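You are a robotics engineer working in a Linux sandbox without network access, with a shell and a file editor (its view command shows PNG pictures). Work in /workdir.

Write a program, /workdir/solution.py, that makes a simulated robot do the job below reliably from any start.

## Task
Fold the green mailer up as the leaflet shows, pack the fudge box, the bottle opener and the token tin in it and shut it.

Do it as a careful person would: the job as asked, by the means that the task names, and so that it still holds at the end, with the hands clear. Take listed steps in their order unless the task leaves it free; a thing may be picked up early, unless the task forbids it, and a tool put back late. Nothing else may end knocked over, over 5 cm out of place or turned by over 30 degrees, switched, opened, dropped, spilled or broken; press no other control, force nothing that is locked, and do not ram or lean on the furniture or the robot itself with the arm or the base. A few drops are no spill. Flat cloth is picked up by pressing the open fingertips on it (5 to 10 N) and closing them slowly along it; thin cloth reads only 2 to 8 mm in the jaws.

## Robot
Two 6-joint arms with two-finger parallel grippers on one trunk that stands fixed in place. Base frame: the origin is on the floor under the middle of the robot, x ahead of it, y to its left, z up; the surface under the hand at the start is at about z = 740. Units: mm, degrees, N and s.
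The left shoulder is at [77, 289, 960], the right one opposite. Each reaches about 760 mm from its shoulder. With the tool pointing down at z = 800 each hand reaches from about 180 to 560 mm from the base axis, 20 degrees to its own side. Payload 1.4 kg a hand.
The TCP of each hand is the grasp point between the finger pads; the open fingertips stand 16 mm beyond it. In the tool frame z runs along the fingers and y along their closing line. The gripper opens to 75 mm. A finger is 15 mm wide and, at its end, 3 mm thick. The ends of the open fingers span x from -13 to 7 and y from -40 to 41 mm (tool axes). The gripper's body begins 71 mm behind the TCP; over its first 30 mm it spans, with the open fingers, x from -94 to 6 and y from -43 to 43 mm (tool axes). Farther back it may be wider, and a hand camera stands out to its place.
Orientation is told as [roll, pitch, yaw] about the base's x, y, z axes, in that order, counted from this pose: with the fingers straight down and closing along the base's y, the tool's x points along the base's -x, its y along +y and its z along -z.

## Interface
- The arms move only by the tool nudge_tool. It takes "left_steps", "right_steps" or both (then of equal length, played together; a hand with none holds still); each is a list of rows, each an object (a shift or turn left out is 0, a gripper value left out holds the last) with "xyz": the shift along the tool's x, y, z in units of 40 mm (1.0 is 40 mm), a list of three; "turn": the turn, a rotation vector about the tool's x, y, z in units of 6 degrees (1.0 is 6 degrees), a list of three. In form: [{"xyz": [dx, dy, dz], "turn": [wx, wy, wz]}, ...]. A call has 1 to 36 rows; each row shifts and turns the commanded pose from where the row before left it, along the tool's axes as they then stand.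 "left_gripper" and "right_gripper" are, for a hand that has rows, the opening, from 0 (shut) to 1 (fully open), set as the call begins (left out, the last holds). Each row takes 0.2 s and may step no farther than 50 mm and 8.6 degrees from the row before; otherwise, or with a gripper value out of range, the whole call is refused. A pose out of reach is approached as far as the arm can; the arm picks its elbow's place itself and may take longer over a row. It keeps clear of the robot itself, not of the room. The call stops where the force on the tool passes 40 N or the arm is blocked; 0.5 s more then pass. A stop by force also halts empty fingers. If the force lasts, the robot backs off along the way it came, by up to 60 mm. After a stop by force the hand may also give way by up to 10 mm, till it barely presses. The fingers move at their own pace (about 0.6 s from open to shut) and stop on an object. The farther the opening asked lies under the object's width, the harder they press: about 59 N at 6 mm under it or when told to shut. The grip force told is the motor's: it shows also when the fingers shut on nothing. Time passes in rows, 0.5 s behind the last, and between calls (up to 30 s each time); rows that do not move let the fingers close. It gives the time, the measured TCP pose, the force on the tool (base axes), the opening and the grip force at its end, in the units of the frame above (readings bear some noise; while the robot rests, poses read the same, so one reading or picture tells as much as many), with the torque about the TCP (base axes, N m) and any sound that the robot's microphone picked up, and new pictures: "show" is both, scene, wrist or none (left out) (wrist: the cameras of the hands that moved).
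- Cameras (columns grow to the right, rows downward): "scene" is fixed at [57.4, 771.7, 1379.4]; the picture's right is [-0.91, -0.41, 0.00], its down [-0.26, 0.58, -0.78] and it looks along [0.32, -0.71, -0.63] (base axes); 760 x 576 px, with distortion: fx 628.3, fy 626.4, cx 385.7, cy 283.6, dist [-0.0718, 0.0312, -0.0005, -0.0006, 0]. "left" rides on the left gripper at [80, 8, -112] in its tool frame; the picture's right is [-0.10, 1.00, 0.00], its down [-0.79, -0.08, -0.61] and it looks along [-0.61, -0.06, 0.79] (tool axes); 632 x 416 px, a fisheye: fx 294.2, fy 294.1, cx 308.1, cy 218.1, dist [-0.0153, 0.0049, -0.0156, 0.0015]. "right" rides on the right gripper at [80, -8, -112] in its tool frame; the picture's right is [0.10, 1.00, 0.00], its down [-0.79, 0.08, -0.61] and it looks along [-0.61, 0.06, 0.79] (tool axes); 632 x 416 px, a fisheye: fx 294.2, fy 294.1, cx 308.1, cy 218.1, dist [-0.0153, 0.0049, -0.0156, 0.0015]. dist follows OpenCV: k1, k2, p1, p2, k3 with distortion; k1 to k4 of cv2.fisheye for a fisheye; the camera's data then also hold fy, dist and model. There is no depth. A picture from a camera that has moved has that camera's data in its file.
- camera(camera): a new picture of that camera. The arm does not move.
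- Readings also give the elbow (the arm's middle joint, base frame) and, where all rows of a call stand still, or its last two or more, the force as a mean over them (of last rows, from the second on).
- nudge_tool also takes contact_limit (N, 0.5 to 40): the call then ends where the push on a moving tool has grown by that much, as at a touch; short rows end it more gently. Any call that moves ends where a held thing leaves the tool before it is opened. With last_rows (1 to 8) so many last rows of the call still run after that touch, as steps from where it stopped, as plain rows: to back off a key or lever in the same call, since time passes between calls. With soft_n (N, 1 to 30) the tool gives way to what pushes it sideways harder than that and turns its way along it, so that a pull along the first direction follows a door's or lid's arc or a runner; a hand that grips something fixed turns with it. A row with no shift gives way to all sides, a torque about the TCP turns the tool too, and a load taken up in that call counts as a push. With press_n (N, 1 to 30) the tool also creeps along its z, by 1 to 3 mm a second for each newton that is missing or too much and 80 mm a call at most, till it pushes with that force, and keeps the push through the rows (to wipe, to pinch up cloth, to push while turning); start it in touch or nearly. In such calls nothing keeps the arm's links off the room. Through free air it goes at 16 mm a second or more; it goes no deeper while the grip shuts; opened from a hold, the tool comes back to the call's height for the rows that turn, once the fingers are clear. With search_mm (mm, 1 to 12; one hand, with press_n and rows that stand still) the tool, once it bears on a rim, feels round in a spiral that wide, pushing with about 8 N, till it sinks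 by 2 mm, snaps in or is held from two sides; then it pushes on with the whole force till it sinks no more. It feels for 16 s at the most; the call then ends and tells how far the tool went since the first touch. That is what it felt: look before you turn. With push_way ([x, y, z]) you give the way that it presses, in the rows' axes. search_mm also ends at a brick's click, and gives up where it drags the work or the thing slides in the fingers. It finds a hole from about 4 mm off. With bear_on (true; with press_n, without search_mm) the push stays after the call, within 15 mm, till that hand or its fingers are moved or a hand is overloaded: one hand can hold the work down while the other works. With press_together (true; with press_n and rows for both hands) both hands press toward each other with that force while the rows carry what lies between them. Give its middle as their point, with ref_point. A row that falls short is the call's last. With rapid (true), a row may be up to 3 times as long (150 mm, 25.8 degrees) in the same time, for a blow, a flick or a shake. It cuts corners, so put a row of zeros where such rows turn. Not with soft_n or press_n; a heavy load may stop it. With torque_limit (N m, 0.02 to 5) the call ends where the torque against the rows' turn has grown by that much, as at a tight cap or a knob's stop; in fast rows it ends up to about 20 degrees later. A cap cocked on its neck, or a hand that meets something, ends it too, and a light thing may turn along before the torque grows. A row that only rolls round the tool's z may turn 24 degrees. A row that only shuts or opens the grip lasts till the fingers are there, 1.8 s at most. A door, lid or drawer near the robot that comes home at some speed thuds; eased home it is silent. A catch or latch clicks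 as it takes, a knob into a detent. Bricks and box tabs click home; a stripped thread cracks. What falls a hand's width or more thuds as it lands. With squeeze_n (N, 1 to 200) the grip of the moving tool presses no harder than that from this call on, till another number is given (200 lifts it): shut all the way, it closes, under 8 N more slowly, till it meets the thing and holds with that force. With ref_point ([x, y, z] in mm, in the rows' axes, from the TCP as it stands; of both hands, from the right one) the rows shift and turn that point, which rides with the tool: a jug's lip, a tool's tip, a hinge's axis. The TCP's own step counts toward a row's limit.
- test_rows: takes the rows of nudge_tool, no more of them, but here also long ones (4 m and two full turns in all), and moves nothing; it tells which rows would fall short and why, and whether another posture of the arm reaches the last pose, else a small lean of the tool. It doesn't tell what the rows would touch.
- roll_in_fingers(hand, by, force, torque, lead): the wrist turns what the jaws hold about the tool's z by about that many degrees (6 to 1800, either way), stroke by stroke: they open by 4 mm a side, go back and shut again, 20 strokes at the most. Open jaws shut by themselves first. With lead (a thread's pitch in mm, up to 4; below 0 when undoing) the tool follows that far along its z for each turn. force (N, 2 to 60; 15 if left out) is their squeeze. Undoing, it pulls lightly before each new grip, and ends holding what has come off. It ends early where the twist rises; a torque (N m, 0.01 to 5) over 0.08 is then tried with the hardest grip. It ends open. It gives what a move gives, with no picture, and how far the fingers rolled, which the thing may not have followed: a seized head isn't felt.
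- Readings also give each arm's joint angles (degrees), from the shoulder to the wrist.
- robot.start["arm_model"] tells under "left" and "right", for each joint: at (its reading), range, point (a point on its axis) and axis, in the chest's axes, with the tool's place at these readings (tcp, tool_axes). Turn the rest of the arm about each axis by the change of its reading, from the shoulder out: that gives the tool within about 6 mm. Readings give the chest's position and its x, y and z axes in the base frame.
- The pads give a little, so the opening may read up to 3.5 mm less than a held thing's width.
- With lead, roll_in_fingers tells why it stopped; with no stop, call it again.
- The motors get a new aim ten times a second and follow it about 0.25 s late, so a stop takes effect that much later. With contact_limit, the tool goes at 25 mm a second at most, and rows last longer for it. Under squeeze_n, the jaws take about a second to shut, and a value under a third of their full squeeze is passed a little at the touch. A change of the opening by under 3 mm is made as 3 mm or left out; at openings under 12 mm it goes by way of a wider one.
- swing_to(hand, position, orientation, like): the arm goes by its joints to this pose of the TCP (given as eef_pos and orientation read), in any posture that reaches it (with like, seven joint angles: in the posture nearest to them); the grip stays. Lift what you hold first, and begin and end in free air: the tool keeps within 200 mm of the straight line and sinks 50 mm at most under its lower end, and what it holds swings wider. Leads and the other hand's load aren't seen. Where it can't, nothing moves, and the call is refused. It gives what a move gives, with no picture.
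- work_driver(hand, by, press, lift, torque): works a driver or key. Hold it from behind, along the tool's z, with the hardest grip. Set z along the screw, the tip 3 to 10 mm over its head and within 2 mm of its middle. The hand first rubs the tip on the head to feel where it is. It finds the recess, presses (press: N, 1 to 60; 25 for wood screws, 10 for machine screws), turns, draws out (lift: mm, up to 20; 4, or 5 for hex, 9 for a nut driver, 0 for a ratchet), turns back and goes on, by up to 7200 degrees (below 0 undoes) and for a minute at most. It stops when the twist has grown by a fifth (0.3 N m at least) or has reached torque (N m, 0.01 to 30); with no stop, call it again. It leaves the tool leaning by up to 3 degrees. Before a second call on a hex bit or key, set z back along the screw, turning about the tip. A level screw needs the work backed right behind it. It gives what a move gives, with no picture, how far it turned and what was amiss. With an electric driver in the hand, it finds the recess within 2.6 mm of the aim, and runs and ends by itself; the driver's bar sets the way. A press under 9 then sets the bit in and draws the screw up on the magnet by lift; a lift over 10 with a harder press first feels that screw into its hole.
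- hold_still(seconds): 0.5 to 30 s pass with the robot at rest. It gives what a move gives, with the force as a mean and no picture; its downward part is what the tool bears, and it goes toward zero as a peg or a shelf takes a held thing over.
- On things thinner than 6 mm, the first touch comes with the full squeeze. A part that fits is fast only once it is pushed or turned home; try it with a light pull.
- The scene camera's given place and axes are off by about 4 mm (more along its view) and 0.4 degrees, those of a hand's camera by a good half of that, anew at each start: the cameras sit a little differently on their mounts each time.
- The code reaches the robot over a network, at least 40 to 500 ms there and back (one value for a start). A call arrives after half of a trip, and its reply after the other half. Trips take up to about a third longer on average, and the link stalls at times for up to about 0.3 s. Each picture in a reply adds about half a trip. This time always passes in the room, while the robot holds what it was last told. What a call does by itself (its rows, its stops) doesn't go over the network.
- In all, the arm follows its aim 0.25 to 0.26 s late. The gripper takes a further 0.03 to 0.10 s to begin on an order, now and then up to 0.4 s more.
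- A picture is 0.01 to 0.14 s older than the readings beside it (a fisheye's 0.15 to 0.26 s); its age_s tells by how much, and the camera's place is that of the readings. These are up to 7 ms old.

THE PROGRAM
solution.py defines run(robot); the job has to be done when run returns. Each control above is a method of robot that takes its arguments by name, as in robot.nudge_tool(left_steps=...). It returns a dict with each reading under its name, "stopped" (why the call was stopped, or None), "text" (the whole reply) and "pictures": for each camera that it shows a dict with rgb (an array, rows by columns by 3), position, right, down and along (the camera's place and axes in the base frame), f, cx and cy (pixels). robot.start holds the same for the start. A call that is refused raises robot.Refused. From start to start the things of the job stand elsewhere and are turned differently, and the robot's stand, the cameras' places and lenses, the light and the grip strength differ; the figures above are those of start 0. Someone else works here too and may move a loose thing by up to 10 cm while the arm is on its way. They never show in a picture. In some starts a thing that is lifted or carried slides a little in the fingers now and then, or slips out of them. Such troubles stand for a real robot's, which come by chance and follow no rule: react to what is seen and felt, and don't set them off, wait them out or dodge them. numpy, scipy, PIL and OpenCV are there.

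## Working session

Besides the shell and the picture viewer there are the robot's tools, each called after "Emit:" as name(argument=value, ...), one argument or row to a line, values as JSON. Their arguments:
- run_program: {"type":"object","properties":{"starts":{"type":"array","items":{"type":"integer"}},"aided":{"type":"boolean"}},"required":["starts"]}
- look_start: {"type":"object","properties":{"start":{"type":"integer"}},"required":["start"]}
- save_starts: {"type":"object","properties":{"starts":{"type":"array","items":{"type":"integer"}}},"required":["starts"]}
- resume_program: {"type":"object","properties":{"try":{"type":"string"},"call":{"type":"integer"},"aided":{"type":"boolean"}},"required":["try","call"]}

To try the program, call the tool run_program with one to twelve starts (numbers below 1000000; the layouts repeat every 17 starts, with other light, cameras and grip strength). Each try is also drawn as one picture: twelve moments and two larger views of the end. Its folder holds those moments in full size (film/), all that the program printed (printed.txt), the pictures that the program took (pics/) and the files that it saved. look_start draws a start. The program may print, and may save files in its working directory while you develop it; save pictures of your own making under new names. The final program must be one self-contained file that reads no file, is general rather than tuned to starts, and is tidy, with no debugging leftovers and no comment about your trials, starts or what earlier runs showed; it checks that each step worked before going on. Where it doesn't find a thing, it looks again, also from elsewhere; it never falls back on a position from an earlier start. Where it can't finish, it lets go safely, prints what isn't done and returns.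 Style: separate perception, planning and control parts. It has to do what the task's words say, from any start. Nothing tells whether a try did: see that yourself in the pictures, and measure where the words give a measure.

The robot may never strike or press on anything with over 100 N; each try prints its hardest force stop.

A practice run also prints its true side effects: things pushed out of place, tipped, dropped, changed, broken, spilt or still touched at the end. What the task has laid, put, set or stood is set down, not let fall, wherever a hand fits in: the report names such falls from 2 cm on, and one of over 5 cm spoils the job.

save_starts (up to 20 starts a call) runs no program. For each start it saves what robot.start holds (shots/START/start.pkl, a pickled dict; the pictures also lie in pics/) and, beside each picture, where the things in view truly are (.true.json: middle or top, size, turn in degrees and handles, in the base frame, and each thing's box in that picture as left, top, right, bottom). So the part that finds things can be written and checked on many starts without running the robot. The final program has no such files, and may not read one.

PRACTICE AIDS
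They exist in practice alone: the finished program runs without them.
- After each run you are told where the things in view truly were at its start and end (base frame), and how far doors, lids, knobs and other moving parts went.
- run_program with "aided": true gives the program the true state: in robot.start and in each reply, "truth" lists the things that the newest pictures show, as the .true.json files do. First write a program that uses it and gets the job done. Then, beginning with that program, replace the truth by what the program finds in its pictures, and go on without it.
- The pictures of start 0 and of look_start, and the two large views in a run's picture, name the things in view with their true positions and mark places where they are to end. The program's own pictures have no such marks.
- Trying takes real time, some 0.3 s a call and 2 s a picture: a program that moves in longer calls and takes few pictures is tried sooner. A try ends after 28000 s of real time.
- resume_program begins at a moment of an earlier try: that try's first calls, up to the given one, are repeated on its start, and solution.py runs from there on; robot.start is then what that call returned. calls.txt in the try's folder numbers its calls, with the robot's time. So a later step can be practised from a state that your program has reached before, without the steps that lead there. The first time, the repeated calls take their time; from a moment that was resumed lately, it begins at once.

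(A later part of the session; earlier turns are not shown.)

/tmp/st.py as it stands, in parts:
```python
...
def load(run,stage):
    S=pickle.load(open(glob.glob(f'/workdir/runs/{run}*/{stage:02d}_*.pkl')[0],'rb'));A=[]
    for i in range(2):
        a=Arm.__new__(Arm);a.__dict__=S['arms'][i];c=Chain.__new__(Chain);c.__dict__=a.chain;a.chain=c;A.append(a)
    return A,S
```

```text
truly, at the end (base frame, mm): green mailer left wall top middle [451.0, 96.0, 804.0], turned to 94.2 degrees (shut 90.0, open 0.0); green mailer right wall top middle [434.0, -94.0, 804.0], turned to 93.8 degrees (shut 90.0, open 0.0); green mailer left outer wall middle [452.0, 99.0, 773.0], turned to 89.6 degrees (shut 90.0, open 0.0); green mailer left lid wing middle [452.0, 88.0, 779.0], turned to 89.0 degrees (shut 90.0, open 0.0); green mailer right outer wall middle [433.0, -97.0, 773.0], turned to 89.6 degrees (shut 90.0, open 0.0); green mailer left inner wall middle [451.0, 92.0, 773.0], turned to 85.2 degrees (shut 90.0, open 0.0); green mailer right lid wing middle [435.0, -86.0, 779.0], turned to 89.0 degrees (shut 90.0, open 0.0); green mailer right inner wall middle [434.0, -90.0, 773.0], turned to 85.5 degrees (shut 90.0, open 0.0); green mailer lid middle [443.0, 1.0, 802.0], turned to 91.5 degrees (shut 90.0, open 0.0); green mailer front wall middle [384.0, 7.0, 773.0], turned to 89.5 degrees (shut 90.0, open 0.0); green mailer tuck flap middle [387.0, 6.0, 772.0], turned to 88.1 degrees (shut 90.0, open 0.0); green mailer back wall middle [501.0, -4.0, 773.0], turned to 90.8 degrees (shut 90.0, open 0.0)
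truly, parts that move: green mailer left front ear turns from 90 (shut) to 0 (open) degrees: -0 at the start, -77.8 to 150.3 on the way, 89.5 at the end; green mailer front wall turns from 90 (shut) to 0 (open) degrees: -0 at the start, -0 to 162.8 on the way, 89.5 at the end; green mailer left outer wall turns from 90 (shut) to 0 (open) degrees: -0 at the start, -1.4 to 90.4 on the way, 89.6 at the end; green mailer left wall top turns from 90 (shut) to 0 (open) degrees: 0 at the start, -0.2 to 99.7 on the way, 94.2 at the end; green mailer right front ear turns from 90 (shut) to 0 (open) degrees: -0 at the start, -77.8 to 152.8 on the way, 89.5 at the end; green mailer left inner wall turns from 90 (shut) to 0 (open) degrees: 0 at the start, -0.1 to 108.2 on the way, 85.2 at the end; green mailer right outer wall turns from 90 (shut) to 0 (open) degrees: -0 at the start, -0 to 90.4 on the way, 89.6 at the end; green mailer left back ear turns from 90 (shut) to 0 (open) degrees: 0 at the start, -77.1 to 145.9 on the way, 89.5 at the end
Backing off from the step to fold the right ears: the right hand cannot reach [ 530. -108.  764.]
Backing off from the step to fold the right ears: the right hand cannot reach [ 531. -107.  764.]
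Backing off from the step to pack the bottle opener: stopped in row 4 (right hand): the held thing left the tool; the commanded pose is now the measured one
Backing off from the step to pack the bottle opener: stopped in row 4 (right hand): the held thing left the tool; the commanded pose is now the measured one
The mailer is folded, packed and shut.

start 239: the program ran to its end; ended at 914 s after 557 calls; force stops 0; side effects: none; picture: runs/069_start239/film.png
truly, at the start (base frame, mm): green mailer middle [428.0, 87.0, 741.0], turned -89.0 degrees; fudge box middle [593.0, 320.0, 748.0], turned -144.0 degrees; green mailer inside top [432.0, 87.0, 743.0], turned -89.0 degrees; bottle opener middle [352.0, -376.0, 748.0], turned 141.0 degrees; token tin middle [316.0, -199.0, 748.0], turned 134.0 degrees; green mailer left front ear middle [336.0, 206.0, 741.0], turned to -0.0 degrees (shut 90.0, open 0.0); green mailer left outer wall middle [425.0, 217.0, 741.0], turned to -0.0 degrees (shut 90.0, open 0.0); green mailer front wall middle [338.0, 85.0, 741.0], turned to 0.0 degrees (shut 90.0, open 0.0); green mailer left wall top middle [425.0, 252.0, 741.0], turned to 0.0 degrees (shut 90.0, open 0.0); green mailer left inner wall middle [424.0, 286.0, 741.0], turned to 0.0 degrees (shut 90.0, open 0.0); green mailer right front ear middle [341.0, -36.0, 741.0], turned to -0.0 degrees (shut 90.0, open 0.0); green mailer left back ear middle [515.0, 210.0, 741.0], turned to 0.0 degrees (shut 90.0, open 0.0); green mailer right inner wall middle [432.0, -112.0, 741.0], turned to 0.0 degrees (shut 90.0, open 0.0); green mailer right wall top middle [431.0, -78.0, 741.0], turned to 0.0 degrees (shut 90.0, open 0.0); green mailer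 back wall middle [518.0, 89.0, 741.0], turned to -0.0 degrees (shut 90.0, open 0.0); green mailer right outer wall middle [430.0, -43.0, 741.0], turned to -0.0 degrees (shut 90.0, open 0.0)
truly, at the end (base frame, mm): green mailer left wall top middle [443.0, 102.0, 804.0], turned to 93.5 degrees (shut 90.0, open 0.0); green mailer right wall top middle [439.0, -88.0, 804.0], turned to 94.7 degrees (shut 90.0, open 0.0); green mailer left outer wall middle [443.0, 105.0, 773.0], turned to 89.6 degrees (shut 90.0, open 0.0); green mailer left lid wing middle [444.0, 94.0, 779.0], turned to 89.0 degrees (shut 90.0, open 0.0); green mailer left inner wall middle [443.0, 98.0, 773.0], turned to 85.9 degrees (shut 90.0, open 0.0); green mailer right outer wall middle [439.0, -92.0, 773.0], turned to 89.6 degrees (shut 90.0, open 0.0); green mailer right lid wing middle [440.0, -81.0, 779.0], turned to 89.0 degrees (shut 90.0, open 0.0); green mailer right inner wall middle [439.0, -85.0, 773.0], turned to 84.6 degrees (shut 90.0, open 0.0); green mailer lid middle [441.0, 7.0, 802.0], turned to 91.5 degrees (shut 90.0, open 0.0); green mailer front wall middle [381.0, 8.0, 773.0], turned to 89.4 degrees (shut 90.0, open 0.0); green mailer tuck flap middle [385.0, 8.0, 772.0], turned to 88.1 degrees (shut 90.0, open 0.0); green mailer back wall middle [499.0, 6.0, 773.0], turned to 90.8 degrees (shut 90.0, open 0.0)
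truly, parts that move: green mailer left front ear turns from 90 (shut) to 0 (open) degrees: -0 at the start, -53.3 to 148.3 on the way, 89.5 at the end; green mailer left outer wall turns from 90 (shut) to 0 (open) degrees: -0 at the start, -0.1 to 90.4 on the way, 89.6 at the end; green mailer front wall turns from 90 (shut) to 0 (open) degrees: 0 at the start, 0 to 156.5 on the way, 89.4 at the end; green mailer left wall top turns from 90 (shut) to 0 (open) degrees: 0 at the start, -0.3 to 99.7 on the way, 93.5 at the end; green mailer left inner wall turns from 90 (shut) to 0 (open) degrees: 0 at the start, 0 to 111.7 on the way, 85.9 at the end; green mailer right front ear turns from 90 (shut) to 0 (open) degrees: -0 at the start, -53.3 to 148.6 on the way, 89.5 at the end; green mailer left back ear turns from 90 (shut) to 0 (open) degrees: 0 at the start, -75.1 to 145.7 on the way, 89.5 at the end; green mailer right inner wall turns from 90 (shut) to 0 (open) degrees: 0 at the start, 0 to 109.4 on the way, 84.6 at the end
The mailer is folded, packed and shut.

start 240: the program ran to its end; ended at 1149 s after 640 calls; force stops 1, the hardest at 40 N; side effects: none; picture: runs/069_start240/film.png
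truly, at the start (base frame, mm): green mailer middle [480.0, 88.0, 741.0], turned 176.0 degrees; fudge box middle [513.0, 330.0, 748.0], turned -172.0 degrees; green mailer inside top [480.0, 84.0, 743.0], turned 176.0 degrees; bottle opener middle [519.0, -334.0, 748.0], turned 176.0 degrees; token tin middle [366.0, -216.0, 748.0], turned 48.0 degrees; green mailer right front ear middle [365.0, 185.0, 741.0], turned to -0.0 degrees (shut 90.0, open 0.0); green mailer right outer wall middle [350.0, 96.0, 741.0], turned to -0.0 degrees (shut 90.0, open 0.0); green mailer right wall top middle [315.0, 98.0, 741.0], turned to 0.0 degrees (shut 90.0, open 0.0); green mailer right inner wall middle [281.0, 101.0, 741.0], turned to 0.0 degrees (shut 90.0, open 0.0); green mailer front wall middle [486.0, 178.0, 741.0], turned to 0.0 degrees (shut 90.0, open 0.0); green mailer right lid wing middle [359.0, -85.0, 741.0], turned to 0.0 degrees (shut 90.0, open 0.0); green mailer right back ear middle [353.0, 7.0, 741.0], turned to 0.0 degrees (shut 90.0, open 0.0); green mailer tuck flap middle [463.0, -176.0, 741.0], turned to -0.0 degrees (shut 90.0, open 0.0); green mailer back wall middle [474.0, -2.0, 741.0], turned to -0.0 degrees (shut 90.0, open 0.0); green mailer lid middle [469.0, -91.0, 741.0], turned to -0.0 degrees (shut 90.0, open 0.0); green mailer left front ear middle [607.0, 169.0, 741.0], turned to -0.0 degrees (shut 90.0, open 0.0)
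truly, at the end (base frame, mm): green mailer left wall top middle [444.0, 99.0, 804.0], turned to 94.1 degrees (shut 90.0, open 0.0); green mailer right wall top middle [436.0, -91.0, 804.0], turned to 94.0 degrees (shut 90.0, open 0.0); green mailer left outer wall middle [444.0, 103.0, 773.0], turned to 89.6 degrees (shut 90.0, open 0.0); green mailer left lid wing middle [445.0, 91.0, 779.0], turned to 89.0 degrees (shut 90.0, open 0.0); green mailer right outer wall middle [436.0, -94.0, 773.0], turned to 89.6 degrees (shut 90.0, open 0.0); green mailer left inner wall middle [444.0, 95.0, 773.0], turned to 85.2 degrees (shut 90.0, open 0.0); green mailer right lid wing middle [437.0, -83.0, 779.0], turned to 89.0 degrees (shut 90.0, open 0.0); green mailer right inner wall middle [436.0, -87.0, 773.0], turned to 85.4 degrees (shut 90.0, open 0.0); green mailer lid middle [440.0, 4.0, 802.0], turned to 91.3 degrees (shut 90.0, open 0.0); green mailer front wall middle [381.0, 7.0, 773.0], turned to 89.3 degrees (shut 90.0, open 0.0); green mailer tuck flap middle [384.0, 7.0, 772.0], turned to 88.3 degrees (shut 90.0, open 0.0); green mailer back wall middle [498.0, 1.0, 773.0], turned to 91.0 degrees (shut 90.0, open 0.0)
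truly, parts that move: green mailer right front ear turns from 90 (shut) to 0 (open) degrees: -0 at the start, -66.2 to 150 on the way, 89.5 at the end; green mailer right outer wall turns from 90 (shut) to 0 (open) degrees: -0 at the start, -0.1 to 90.6 on the way, 89.6 at the end; green mailer right wall top turns from 90 (shut) to 0 (open) degrees: 0 at the start, -0.3 to 99 on the way, 94 at the end; green mailer right inner wall turns from 90 (shut) to 0 (open) degrees: 0 at the start, 0 to 111 on the way, 85.4 at the end; green mailer front wall turns from 90 (shut) to 0 (open) degrees: 0 at the start, -0.1 to 160.4 on the way, 89.3 at the end; green mailer right lid wing turns from 90 (shut) to 0 (open) degrees: 0 at the start, -23.4 to 95.6 on the way, 89 at the end; green mailer right back ear turns from 90 (shut) to 0 (open) degrees: 0 at the start, -75.8 to 142.9 on the way, 89.5 at the end; green mailer tuck flap turns from 90 (shut) to 0 (open) degrees: -0 at the start, -0.1 to 112.3 on the way, 88.3 at the end
Backing off from the step to loosen the front wall: stopped in row 1 (right hand): the force on the tool passed its limit at 40 N (the readings are from after the stop); the commanded pose is now the measured one
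The mailer is folded, packed and shut.

start 241: the program ran to its end; ended at 1093 s after 597 calls; force stops 0; side effects: none; picture: runs/069_start241/film.png
truly, at the start (base frame, mm): green mailer middle [362.0, -13.0, 741.0], turned -122.0 degrees; fudge box middle [423.0, 450.0, 748.0], turned 77.0 degrees; green mailer inside top [366.0, -15.0, 743.0], turned -122.0 degrees; bottle opener middle [504.0, -336.0, 748.0], turned -177.0 degrees; token tin middle [307.0, -312.0, 748.0], turned -152.0 degrees; green mailer right back ear middle [373.0, -163.0, 741.0], turned to 0.0 degrees (shut 90.0, open 0.0); green mailer front wall middle [286.0, 36.0, 741.0], turned to 0.0 degrees (shut 90.0, open 0.0); green mailer left front ear middle [351.0, 138.0, 741.0], turned to -0.0 degrees (shut 90.0, open 0.0); green mailer right wall top middle [274.0, -152.0, 741.0], turned to 0.0 degrees (shut 90.0, open 0.0); green mailer right outer wall middle [293.0, -123.0, 741.0], turned to -0.0 degrees (shut 90.0, open 0.0); green mailer right inner wall middle [256.0, -181.0, 741.0], turned to 0.0 degrees (shut 90.0, open 0.0); green mailer left outer wall middle [431.0, 98.0, 741.0], turned to -0.0 degrees (shut 90.0, open 0.0); green mailer right lid wing middle [456.0, -202.0, 741.0], turned to 0.0 degrees (shut 90.0, open 0.0); green mailer left wall top middle [450.0, 127.0, 741.0], turned to 0.0 degrees (shut 90.0, open 0.0); green mailer back wall middle [439.0, -61.0, 741.0], turned to -0.0 degrees (shut 90.0, open 0.0); green mailer left inner wall middle [468.0, 156.0, 741.0], turned to 0.0 degrees (shut 90.0, open 0.0)
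truly, at the end (base frame, mm): green mailer left wall top middle [428.0, 110.0, 804.0], turned to 94.0 degrees (shut 90.0, open 0.0); green mailer right wall top middle [421.0, -80.0, 804.0], turned to 94.4 degrees (shut 90.0, open 0.0); green mailer left outer wall middle [428.0, 114.0, 773.0], turned to 89.6 degrees (shut 90.0, open 0.0); green mailer left lid wing middle [428.0, 103.0, 779.0], turned to 89.0 degrees (shut 90.0, open 0.0); green mailer left inner wall middle [427.0, 107.0, 773.0], turned to 85.3 degrees (shut 90.0, open 0.0); green mailer right outer wall middle [421.0, -83.0, 773.0], turned to 89.6 degrees (shut 90.0, open 0.0); green mailer right lid wing middle [422.0, -72.0, 779.0], turned to 89.0 degrees (shut 90.0, open 0.0); green mailer right inner wall middle [422.0, -76.0, 773.0], turned to 85.0 degrees (shut 90.0, open 0.0); green mailer lid middle [425.0, 15.0, 802.0], turned to 91.3 degrees (shut 90.0, open 0.0); green mailer front wall middle [365.0, 17.0, 773.0], turned to 89.4 degrees (shut 90.0, open 0.0); green mailer tuck flap middle [368.0, 17.0, 772.0], turned to 88.3 degrees (shut 90.0, open 0.0); green mailer back wall middle [483.0, 13.0, 773.0], turned to 91.0 degrees (shut 90.0, open 0.0)
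truly, parts that move: green mailer right back ear turns from 90 (shut) to 0 (open) degrees: 0 at the start, -76.2 to 149.3 on the way, 89.5 at the end; green mailer front wall turns from 90 (shut) to 0 (open) degrees: 0 at the start, 0 to 161.7 on the way, 89.4 at the end; green mailer left front ear turns from 90 (shut) to 0 (open) degrees: -0 at the start, -71.4 to 148.8 on the way, 89.5 at the end; green mailer right wall top turns from 90 (shut) to 0 (open) degrees: 0 at the start, 0 to 99.5 on the way, 94.4 at the end; green mailer right outer wall turns from 90 (shut) to 0 (open) degrees: -0 at the start, -0.1 to 90.4 on the way, 89.6 at the end; green mailer right inner wall turns from 90 (shut) to 0 (open) degrees: 0 at the start, 0 to 109.3 on the way, 85 at the end; green mailer left outer wall turns from 90 (shut) to 0 (open) degrees: -0 at the start, -0 to 90.4 on the way, 89.6 at the end; green mailer right lid wing turns from 90 (shut) to 0 (open) degrees: 0 at the start, -24.4 to 96.1 on the way, 89 at the end
Backing off from the step to turn the blank: stopped in row 6 (left hand): the arm was blocked (hand on something outside); the commanded pose is now the measured one
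Backing off from the step to pack the fudge box: stopped in row 6 (left hand): the held thing left the tool; the commanded pose is now the measured one
The mailer is folded, packed and shut.

start 242: the program ran to its end; ended at 986 s after 553 calls; force stops 0; side effects: none; picture: runs/069_start242/film.png
truly, at the start (base frame, mm): green mailer middle [391.0, -108.0, 741.0], turned 26.0 degrees; fudge box middle [374.0, 326.0, 748.0], turned -40.0 degrees; green mailer inside top [389.0, -104.0, 743.0], turned 26.0 degrees; bottle opener middle [487.0, -338.0, 748.0], turned -63.0 degrees; token tin middle [236.0, -382.0, 748.0], turned 33.0 degrees; green mailer left front ear middle [321.0, -241.0, 741.0], turned to -0.0 degrees (shut 90.0, open 0.0); green mailer lid middle [312.0, 54.0, 741.0], turned to -0.0 degrees (shut 90.0, open 0.0); green mailer left lid wing middle [213.0, 6.0, 741.0], turned to 0.0 degrees (shut 90.0, open 0.0); green mailer back wall middle [351.0, -26.0, 741.0], turned to -0.0 degrees (shut 90.0, open 0.0); green mailer left back ear middle [243.0, -80.0, 741.0], turned to 0.0 degrees (shut 90.0, open 0.0); green mailer left wall top middle [243.0, -180.0, 741.0], turned to 0.0 degrees (shut 90.0, open 0.0); green mailer left outer wall middle [274.0, -164.0, 741.0], turned to -0.0 degrees (shut 90.0, open 0.0); green mailer left inner wall middle [212.0, -195.0, 741.0], turned to 0.0 degrees (shut 90.0, open 0.0); green mailer tuck flap middle [275.0, 130.0, 741.0], turned to -0.0 degrees (shut 90.0, open 0.0); green mailer front wall middle [430.0, -189.0, 741.0], turned to 0.0 degrees (shut 90.0, open 0.0); green mailer right lid wing middle [411.0, 103.0, 741.0], turned to 0.0 degrees (shut 90.0, open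 0.0)
truly, at the end (base frame, mm): green mailer left wall top middle [445.0, 100.0, 804.0], turned to 94.2 degrees (shut 90.0, open 0.0); green mailer right wall top middle [435.0, -90.0, 804.0], turned to 93.4 degrees (shut 90.0, open 0.0); green mailer left outer wall middle [445.0, 103.0, 773.0], turned to 89.6 degrees (shut 90.0, open 0.0); green mailer left lid wing middle [446.0, 92.0, 779.0], turned to 89.0 degrees (shut 90.0, open 0.0); green mailer left inner wall middle [445.0, 96.0, 773.0], turned to 85.1 degrees (shut 90.0, open 0.0); green mailer right outer wall middle [435.0, -94.0, 773.0], turned to 89.6 degrees (shut 90.0, open 0.0); green mailer right lid wing middle [437.0, -83.0, 779.0], turned to 89.0 degrees (shut 90.0, open 0.0); green mailer right inner wall middle [435.0, -87.0, 773.0], turned to 85.9 degrees (shut 90.0, open 0.0); green mailer lid middle [441.0, 5.0, 802.0], turned to 91.5 degrees (shut 90.0, open 0.0); green mailer front wall middle [381.0, 8.0, 773.0], turned to 89.5 degrees (shut 90.0, open 0.0); green mailer tuck flap middle [384.0, 8.0, 772.0], turned to 88.1 degrees (shut 90.0, open 0.0); green mailer back wall middle [499.0, 2.0, 773.0], turned to 90.8 degrees (shut 90.0, open 0.0); leaflet middle [730.0, -17.0, 873.0], turned -95.0 degrees
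truly, parts that move: green mailer left front ear turns from 90 (shut) to 0 (open) degrees: -0 at the start, -58.5 to 147.6 on the way, 89.5 at the end; green mailer lid turns from 90 (shut) to 0 (open) degrees: -0 at the start, -24.3 to 91.5 on the way, 91.5 at the end; green mailer left lid wing turns from 90 (shut) to 0 (open) degrees: 0 at the start, -14.7 to 91.6 on the way, 89 at the end; green mailer back wall turns from 90 (shut) to 0 (open) degrees: -0 at the start, -0.1 to 161.1 on the way, 90.8 at the end; green mailer left back ear turns from 90 (shut) to 0 (open) degrees: 0 at the start, -77.8 to 147.4 on the way, 89.5 at the end; green mailer left wall top turns from 90 (shut) to 0 (open) degrees: 0 at the start, -0.1 to 99.7 on the way, 94.2 at the end; green mailer left outer wall turns from 90 (shut) to 0 (open) degrees: -0 at the start, -0 to 90.4 on the way, 89.6 at the end; green mailer left inner wall turns from 90 (shut) to 0 (open) degrees: 0 at the start, 0 to 108.8 on the way, 85.1 at the end
The mailer is folded, packed and shut.

start 243: the program ran to its end; ended at 1214 s after 603 calls; force stops 0; side effects: none; picture: runs/069_start243/film.png
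truly, at the start (base frame, mm): green mailer middle [438.0, 137.0, 741.0], turned -97.0 degrees; fudge box middle [392.0, 455.0, 748.0], turned -19.0 degrees; green mailer inside top [442.0, 137.0, 743.0], turned -97.0 degrees; bottle opener middle [437.0, -274.0, 748.0], turned -105.0 degrees; token tin middle [622.0, -96.0, 748.0], turned 67.0 degrees; green mailer left front ear middle [365.0, 269.0, 741.0], turned to -0.0 degrees (shut 90.0, open 0.0); green mailer right inner wall middle [412.0, -60.0, 741.0], turned to 0.0 degrees (shut 90.0, open 0.0); green mailer left outer wall middle [455.0, 266.0, 741.0], turned to -0.0 degrees (shut 90.0, open 0.0); green mailer left wall top middle [459.0, 301.0, 741.0], turned to 0.0 degrees (shut 90.0, open 0.0); green mailer right wall top middle [416.0, -26.0, 741.0], turned to 0.0 degrees (shut 90.0, open 0.0); green mailer right front ear middle [334.0, 29.0, 741.0], turned to -0.0 degrees (shut 90.0, open 0.0); green mailer front wall middle [348.0, 149.0, 741.0], turned to 0.0 degrees (shut 90.0, open 0.0); green mailer left inner wall middle [464.0, 335.0, 741.0], turned to 0.0 degrees (shut 90.0, open 0.0); green mailer right outer wall middle [421.0, 8.0, 741.0], turned to -0.0 degrees (shut 90.0, open 0.0); green mailer left back ear middle [542.0, 246.0, 741.0], turned to 0.0 degrees (shut 90.0, open 0.0); green mailer right back ear middle [510.0, 6.0, 741.0], turned to 0.0 degrees (shut 90.0, open 0.0)
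truly, at the end (base frame, mm): green mailer left wall top middle [438.0, 96.0, 804.0], turned to 93.4 degrees (shut 90.0, open 0.0); green mailer right wall top middle [427.0, -94.0, 804.0], turned to 93.3 degrees (shut 90.0, open 0.0); green mailer left outer wall middle [438.0, 100.0, 773.0], turned to 89.6 degrees (shut 90.0, open 0.0); green mailer right outer wall middle [426.0, -97.0, 773.0], turned to 89.6 degrees (shut 90.0, open 0.0); green mailer left lid wing middle [438.0, 89.0, 779.0], turned to 88.9 degrees (shut 90.0, open 0.0); green mailer right lid wing middle [428.0, -86.0, 779.0], turned to 89.0 degrees (shut 90.0, open 0.0); green mailer left inner wall middle [438.0, 93.0, 773.0], turned to 86.0 degrees (shut 90.0, open 0.0); green mailer right inner wall middle [427.0, -90.0, 773.0], turned to 86.0 degrees (shut 90.0, open 0.0); green mailer lid middle [433.0, 1.0, 802.0], turned to 91.3 degrees (shut 90.0, open 0.0); green mailer front wall middle [373.0, 5.0, 773.0], turned to 89.3 degrees (shut 90.0, open 0.0); green mailer tuck flap middle [376.0, 5.0, 772.0], turned to 88.3 degrees (shut 90.0, open 0.0); green mailer back wall middle [491.0, -2.0, 773.0], turned to 91.0 degrees (shut 90.0, open 0.0)
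truly, parts that move: green mailer left front ear turns from 90 (shut) to 0 (open) degrees: -0 at the start, -74.1 to 151.8 on the way, 89.5 at the end; green mailer right inner wall turns from 90 (shut) to 0 (open) degrees: 0 at the start, 0 to 111.7 on the way, 86 at the end; green mailer left outer wall turns from 90 (shut) to 0 (open) degrees: -0 at the start, -0.1 to 90.4 on the way, 89.6 at the end; green mailer left wall top turns from 90 (shut) to 0 (open) degrees: 0 at the start, -0.4 to 99.5 on the way, 93.4 at the end; green mailer right wall top turns from 90 (shut) to 0 (open) degrees: 0 at the start, 0 to 99.1 on the way, 93.3 at the end; green mailer right front ear turns from 90 (shut) to 0 (open) degrees: -0 at the start, -74.1 to 148.7 on the way, 89.5 at the end; green mailer front wall turns from 90 (shut) to 0 (open) degrees: 0 at the start, 0 to 162 on the way, 89.3 at the end; green mailer left inner wall turns from 90 (shut) to 0 (open) degrees: 0 at the start, 0 to 111.5 on the way, 86 at the end
Backing off from the step to tuck the lid in: a hand fell short of its pose
The mailer is folded, packed and shut.

start 244: the program ran to its end; ended at 1116 s after 577 calls; force stops 0; side effects: none; picture: runs/069_start244/film.png
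truly, at the start (base frame, mm): green mailer middle [432.0, 162.0, 741.0], turned -70.0 degrees; fudge box middle [340.0, 460.0, 748.0], turned -114.0 degrees; green mailer inside top [436.0, 164.0, 743.0], turned -70.0 degrees; bottle opener middle [330.0, -302.0, 748.0], turned 149.0 degrees; token tin middle [610.0, -87.0, 748.0], turned -169.0 degrees; green mailer left wall top middle [377.0, 317.0, 741.0], turned to 0.0 degrees (shut 90.0, open 0.0); green mailer left outer wall middle [388.0, 285.0, 741.0], turned to -0.0 degrees (shut 90.0, open 0.0); green mailer left inner wall middle [365.0, 350.0, 741.0], turned to 0.0 degrees (shut 90.0, open 0.0); green mailer left front ear middle [307.0, 246.0, 741.0], turned to -0.0 degrees (shut 90.0, open 0.0); green mailer left back ear middle [475.0, 306.0, 741.0], turned to 0.0 degrees (shut 90.0, open 0.0); green mailer right front ear middle [389.0, 18.0, 741.0], turned to -0.0 degrees (shut 90.0, open 0.0); green mailer front wall middle [347.0, 132.0, 741.0], turned to 0.0 degrees (shut 90.0, open 0.0); green mailer right inner wall middle [499.0, -25.0, 741.0], turned to 0.0 degrees (shut 90.0, open 0.0); green mailer back wall middle [518.0, 193.0, 741.0], turned to -0.0 degrees (shut 90.0, open 0.0); green mailer right wall top middle [488.0, 7.0, 741.0], turned to 0.0 degrees (shut 90.0, open 0.0); green mailer right outer wall middle [476.0, 40.0, 741.0], turned to -0.0 degrees (shut 90.0, open 0.0)
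truly, at the end (base frame, mm): green mailer left wall top middle [438.0, 107.0, 804.0], turned to 93.7 degrees (shut 90.0, open 0.0); green mailer right wall top middle [428.0, -83.0, 804.0], turned to 93.9 degrees (shut 90.0, open 0.0); green mailer left outer wall middle [438.0, 110.0, 773.0], turned to 89.6 degrees (shut 90.0, open 0.0); green mailer left lid wing middle [438.0, 99.0, 779.0], turned to 89.0 degrees (shut 90.0, open 0.0); green mailer left inner wall middle [437.0, 103.0, 773.0], turned to 85.6 degrees (shut 90.0, open 0.0); green mailer right outer wall middle [428.0, -86.0, 773.0], turned to 89.6 degrees (shut 90.0, open 0.0); green mailer right lid wing middle [429.0, -75.0, 779.0], turned to 89.0 degrees (shut 90.0, open 0.0); green mailer right inner wall middle [428.0, -79.0, 773.0], turned to 85.4 degrees (shut 90.0, open 0.0); green mailer lid middle [433.0, 12.0, 802.0], turned to 91.3 degrees (shut 90.0, open 0.0); green mailer front wall middle [374.0, 15.0, 773.0], turned to 89.3 degrees (shut 90.0, open 0.0); green mailer tuck flap middle [377.0, 15.0, 772.0], turned to 88.3 degrees (shut 90.0, open 0.0); green mailer back wall middle [491.0, 9.0, 773.0], turned to 91.0 degrees (shut 90.0, open 0.0)
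truly, parts that move: green mailer left wall top turns from 90 (shut) to 0 (open) degrees: 0 at the start, -0.1 to 99.7 on the way, 93.7 at the end; green mailer left outer wall turns from 90 (shut) to 0 (open) degrees: -0 at the start, -0.1 to 90.4 on the way, 89.6 at the end; green mailer left inner wall turns from 90 (shut) to 0 (open) degrees: 0 at the start, -0.1 to 111.2 on the way, 85.6 at the end; green mailer left front ear turns from 90 (shut) to 0 (open) degrees: -0 at the start, -73.2 to 148.8 on the way, 89.5 at the end; green mailer left back ear turns from 90 (shut) to 0 (open) degrees: 0 at the start, -74.5 to 145.9 on the way, 89.5 at the end; green mailer right front ear turns from 90 (shut) to 0 (open) degrees: -0 at the start, -73.2 to 149.8 on the way, 89.5 at the end; green mailer front wall turns from 90 (shut) to 0 (open) degrees: 0 at the start, 0 to 161.9 on the way, 89.3 at the end; green mailer right inner wall turns from 90 (shut) to 0 (open) degrees: 0 at the start, 0 to 109.4 on the way, 85.4 at the end
The mailer is folded, packed and shut.
```

View /workdir/runs/069_start237/film.png

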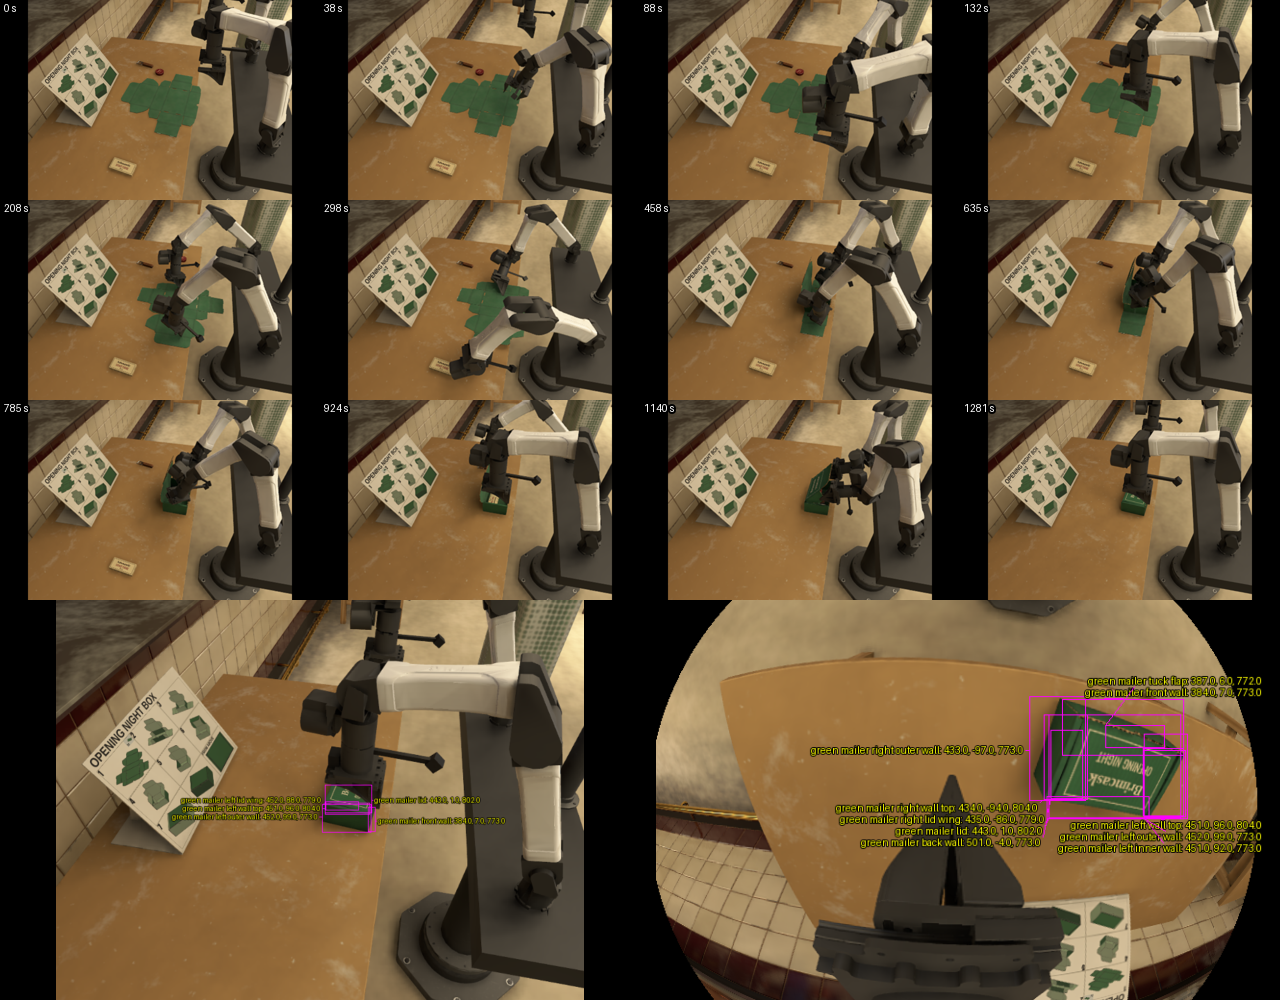

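```bash
cd /workdir; cp -r src src_069; ls runs/069_start237; ls runs/069_start237/pics | tail -30; ls runs/069_start237/film; cat src/l_pack.py
```

```text
calls.txt
film
film.png
pics
printed.txt
solution.py
599_left.json
599_left.png
611_right.json
611_right.png
615_left.json
615_left.png
616_right.json
616_right.png
630_left.json
630_left.png
631_right.json
631_right.png
645_left.json
645_left.png
646_right.json
646_right.png
664_left.json
664_left.png
665_right.json
665_right.png
683_left.json
683_left.png
702_left.json
702_left.png
703_right.json
703_right.png
712_left.json
712_left.png
713_right.json
713_right.png
00_0s.png
01_38s.png
02_88s.png
03_132s.png
04_208s.png
05_298s.png
06_458s.png
07_635s.png
08_785s.png
09_924s.png
10_1140s.png
11_1281s.png


# ======================================================================
# Control: moving and packing the things
# ======================================================================

Load = namedtuple("Load", "arm item grip")
DRAG = 6   # how hard the fingertips bear down as they draw a thing along


class Packer(Hands):
    """Clears the things out of the way, and later puts them in the box."""

    def approach(self, arm, item, hover, opening=75):
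        """Hover over the item and look at it; False if it no longer lies where it was."""
        self.rig.travel({arm: hover}, speed=180, rest=3, grips={arm: opening})
        view = self.rig.look(arm)
        score, pose = find_item(view, item, item.pose, 50)
        log("approach", item.name, score, gap(pose, item.pose))
        moved = gap(pose, item.pose)
        if score > FAIR and np.linalg.norm(moved[:2]) < 25 and abs(moved[5]) < 15:
            item.pose = pose
            note_item(item)
            return True
        if not self.spot(item, [view]):
            self.search(item)
        return False

    def take_up(self, arm, item, grip):
        """Close the fingers on the item; False if they hold nothing."""
        rig, pick = self.rig, item.pose @ grip
        rig.move({arm: pick @ shift(0, 0, -24)}, grips={arm: min(75, item.grip_width + 28)}, rest=2)
        rig.settle(arm)
        rig.move({arm: pick}, speed=45, rest=2)
        note("at item", arm, Bench(item.pose))
        rig.grip({arm: 0}, squeeze_n=30)
        rig.grip({arm: 0})
        note("gripped", arm, Bench(item.pose))
        if not item.fills(arm.width):
            self.set_free(arm, 75)
            return False
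        rig.load = Load(arm, item, grip)
        rig.move({arm: shift(0, 0, CARRY_HEIGHT) @ arm.goal}, speed=80)
        return True

    def set_down(self, target, height=CARRY_HEIGHT):
        """Carry the load to a place on the table and let go of it there."""
        rig, (arm, item, grip) = self.rig, self.rig.load
        rig.travel({arm: shift(0, 0, height) @ target @ grip}, speed=150)
        rig.move({arm: shift(0, 0, 12) @ target @ grip}, speed=100, rest=0)
        rig.move({arm: shift(0, 0, -1) @ target @ grip}, speed=40, rest=2)
        item.pose = target
        self.set_free(arm, item.grip_width + 20)

    def set_free(self, arm, width):
        self.rig.load = None
        self.rig.move({arm: [arm.goal @ shift(0, 0, -z) for z in (30, 75)]}, grips={arm: width}, wait=3, squeeze_n=200)

    def drag_item(self, arm, item, way):
        """Draw an item that lies too awkwardly for a grip along the table, and see where it got to."""
        rig, before = self.rig, item.pose
        if not self.approach(arm, item, way[0], 0):
            return
        way = shift(*(item.pose - before)[:3, 3]) @ way
        rig.move({arm: way[1:3]}, speed=50, rest=2)
        rig.press({arm: -DRAG * UP}, 0.3)
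        note("on item", arm, Bench(item.pose))
        rig.move({arm: way[3:]}, push={arm: DRAG * (TABLE_FRICTION * unit(way[-1, :3, 3] - way[2, :3, 3]) - UP)}, speed=80)
        note("dragged", arm, Bench(item.pose))
        self.lift(arm, by=90)
        if not self.spot(item, [rig.look(arm)]):
            self.search(item)
        note_item(item)

    def move_aside(self, item, zone):
        """Bring an item toward a free spot within easy reach, outside the zone."""
        arm, obstacles = self.arm_at(item.side), panel_edges(self.box, self.angles)
        others = np.vstack([i.footprint() for i in self.items if i is not item] + [obstacles[:, :2]])
        spot = free_spot(item, arm, self.table, zone, others)
        targets = flat_pose(*spot, yaw_of(item.pose) + np.array([0, 45, -45, 90, -90]))
        plan = plan_carry(arm, item, item.grips(np.arange(-32, 41, 8)), targets, obstacles)
        log("aside", item.name, spot, plan is not None)
        if plan is None:
            return self.drag_item(arm, item, plan_drag(arm, item, spot, obstacles))
        grip, target = plan
        if self.approach(arm, item, item.pose @ grip @ HOVER) and self.take_up(arm, item, grip):
            self.set_down(target)

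    def in_the_way(self):
        zone = work_zone(self.box, self.table)
        return [item for item in self.items if zone.distance(item.footprint()).min() < 0]

    def clear_space(self):
        """Move one of the items out of the way; the outer ones go first."""
        item = max(self.in_the_way(), key=lambda item: abs(item.pose[1, 3]))
        self.move_aside(item, work_zone(self.box, self.table))

    def put_in(self, arm, item, grip, slot):
        """Carry the item over the wall and set it down on the floor of the box."""
        rig, side = self.rig, item.side
        if not self.take_up(arm, item, grip):
            return
        tilt = turn_about(slot[:3, 3], [item.tilt, 0, 0])
        place = shift(0, 0, abs(np.sin(np.radians(item.tilt))) * item.grip_width / 2) @ tilt @ slot
        above = tilt @ shift(0, 0, 82) @ inv(tilt) @ place
        beside = shift(side * 230 - above[0, 3], -25 - above[1, 3], 0) @ above
        rig.travel({arm: self.box @ beside @ grip}, speed=150)
        score, pose = find_item(rig.look(arm), item, arm.pose @ inv(grip), 12)
        log("in hand", score, gap(grip @ inv(arm.pose) @ pose, np.eye(4)))
        if score > FAIR:
            grip = inv(pose) @ arm.pose
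        box = self.box
        if self.measure([rig.look(self.arm_at(-side))], {}) and self.lies_at(box, 6, 3):
            self.box = box
        rig.move({arm: self.box @ above @ grip}, rest=2)
        note("above", arm, Bench(self.box))
        rig.settle(arm)
        rig.move({arm: self.box @ blend(place, above, 0.27) @ grip}, speed=70, rest=2)
        rig.settle(arm)
        note("in", arm, Bench(self.box))
        rig.move({arm: self.box @ shift(0, 0, -1) @ place @ grip}, speed=40, rest=2)
        note("down", arm, Bench(self.box))
        item.pose, rig.load = self.box @ slot, None
        rig.move({arm: self.box @ above @ grip}, grips={arm: arm.width + 7}, wait=3, speed=90, squeeze_n=200)
        rig.grip({arm: 75})
        score, pose = find_item(rig.look(arm), item, item.pose, 25)
        log("in box", score, apply(inv(self.box), pose[:3, 3]), yaw_of(inv(self.box) @ pose))
        rig.move({arm: self.box @ shift(0, -15, 30) @ beside @ grip}, speed=200, rest=0)
        if score > FAIR:
            item.pose = pose
            note_item(item)
        else:
            self.search(item)

    def is_packed(self, item):
        return (np.abs(apply(inv(self.box), item.pose[:3, 3])[:2]) < [80, 48]).all()

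    def pack(self, item):
        """Put the item in; one that is not handy for that is first brought nearer."""
        arm, obstacles = self.arm_at(item.side), panel_edges(self.box, self.angles)
        slots = flat_pose(item.slot[0] * self.items[-1].side, item.slot[1], item.turns, BOARD)
        plan = plan_carry(arm, item, item.grips([0]), self.box @ slots, obstacles, -item.side * self.box[:3, 0])
        if plan is None:
            self.move_aside(item, Zone(obstacles + 70 * unit(obstacles - self.box[:3, 3])))
        elif self.approach(arm, item, item.pose @ plan[0] @ HOVER):
            self.put_in(arm, item, plan[0], inv(self.box) @ plan[1])
```

```bash
cd /workdir; cat > x/inside.py <<'E'
import sys,glob,os,json,cv2,numpy as np
tiles=[]
for d in sorted(glob.glob(f'runs/{sys.argv[1]}_start*')):
    P=sorted(glob.glob(d+'/pics/*.json'),key=lambda f:int(os.path.basename(f).split('_')[0]))
    P=[p for p in P if 'scene' not in p]
    # the last single look from low over the box, before the closing stages
    cand=[]
    for p in P:
        J=json.load(open(p));pos=np.array(J['position']);al=np.array(J['along'])
        cand.append((p,pos,al))
    # the in-box look: camera within 130 mm of the box's middle line and below z=1000, in the last third of the run
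    N=len(cand);pick=[c for c in cand[N//2:] if abs(c[1][1])<150 and 330<c[1][0]<560 and c[1][2]<1000 and c[2][2]<-0.5]
    k=int(sys.argv[2]) if len(sys.argv)>2 else -1
    print(d,[(os.path.basename(c[0])[:-5],np.round(c[1]).astype(int).tolist()) for c in pick])
    im=cv2.imread(pick[k][0][:-5]+'.png');im=cv2.resize(im,(474,312));cv2.putText(im,d.split('start')[1],(5,25),0,0.9,(0,255,255),2);tiles.append(im)
while len(tiles)%3: tiles.append(tiles[0]*0)
cv2.imwrite('x/inside.png',np.vstack([np.hstack(tiles[i:i+3]) for i in range(0,len(tiles),3)]))
E
python3 x/inside.py 069
```

```text
runs/069_start233 [('479_left', [405, 116, 962]), ('508_right', [406, -54, 961]), ('537_right', [391, -134, 961])]
runs/069_start234 [('454_left', [397, 114, 962]), ('482_right', [400, -58, 963]), ('511_right', [381, -136, 963])]
runs/069_start236 [('476_left', [402, 117, 960]), ('503_right', [430, -64, 960]), ('530_right', [405, -131, 967])]
runs/069_start237 [('491_left', [408, 108, 964]), ('581_right', [439, -77, 965]), ('611_right', [418, -139, 961])]
runs/069_start239 [('450_left', [399, 110, 960]), ('481_right', [397, -53, 960]), ('509_right', [379, -130, 960])]
runs/069_start240 [('543_left', [406, 114, 966]), ('572_right', [410, -53, 958]), ('599_right', [393, -128, 962])]
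runs/069_start241 [('508_left', [392, 131, 964]), ('532_right', [387, -54, 958]), ('559_right', [372, -132, 960])]
runs/069_start242 [('429_left', [404, 113, 958]), ('455_right', [405, -65, 961]), ('500_right', [393, -130, 964])]
runs/069_start243 [('495_left', [401, 122, 964]), ('524_right', [397, -52, 962]), ('553_right', [381, -127, 965])]
runs/069_start244 [('476_left', [399, 117, 959]), ('505_right', [409, -60, 958]), ('534_right', [391, -135, 956])]
runs/069_start247 [('486_left', [392, 112, 957]), ('516_right', [408, -81, 962]), ('546_right', [385, -144, 964])]
runs/069_start269 [('496_left', [383, 122, 956]), ('525_right', [400, -76, 965]), ('555_right', [383, -141, 963])]
```

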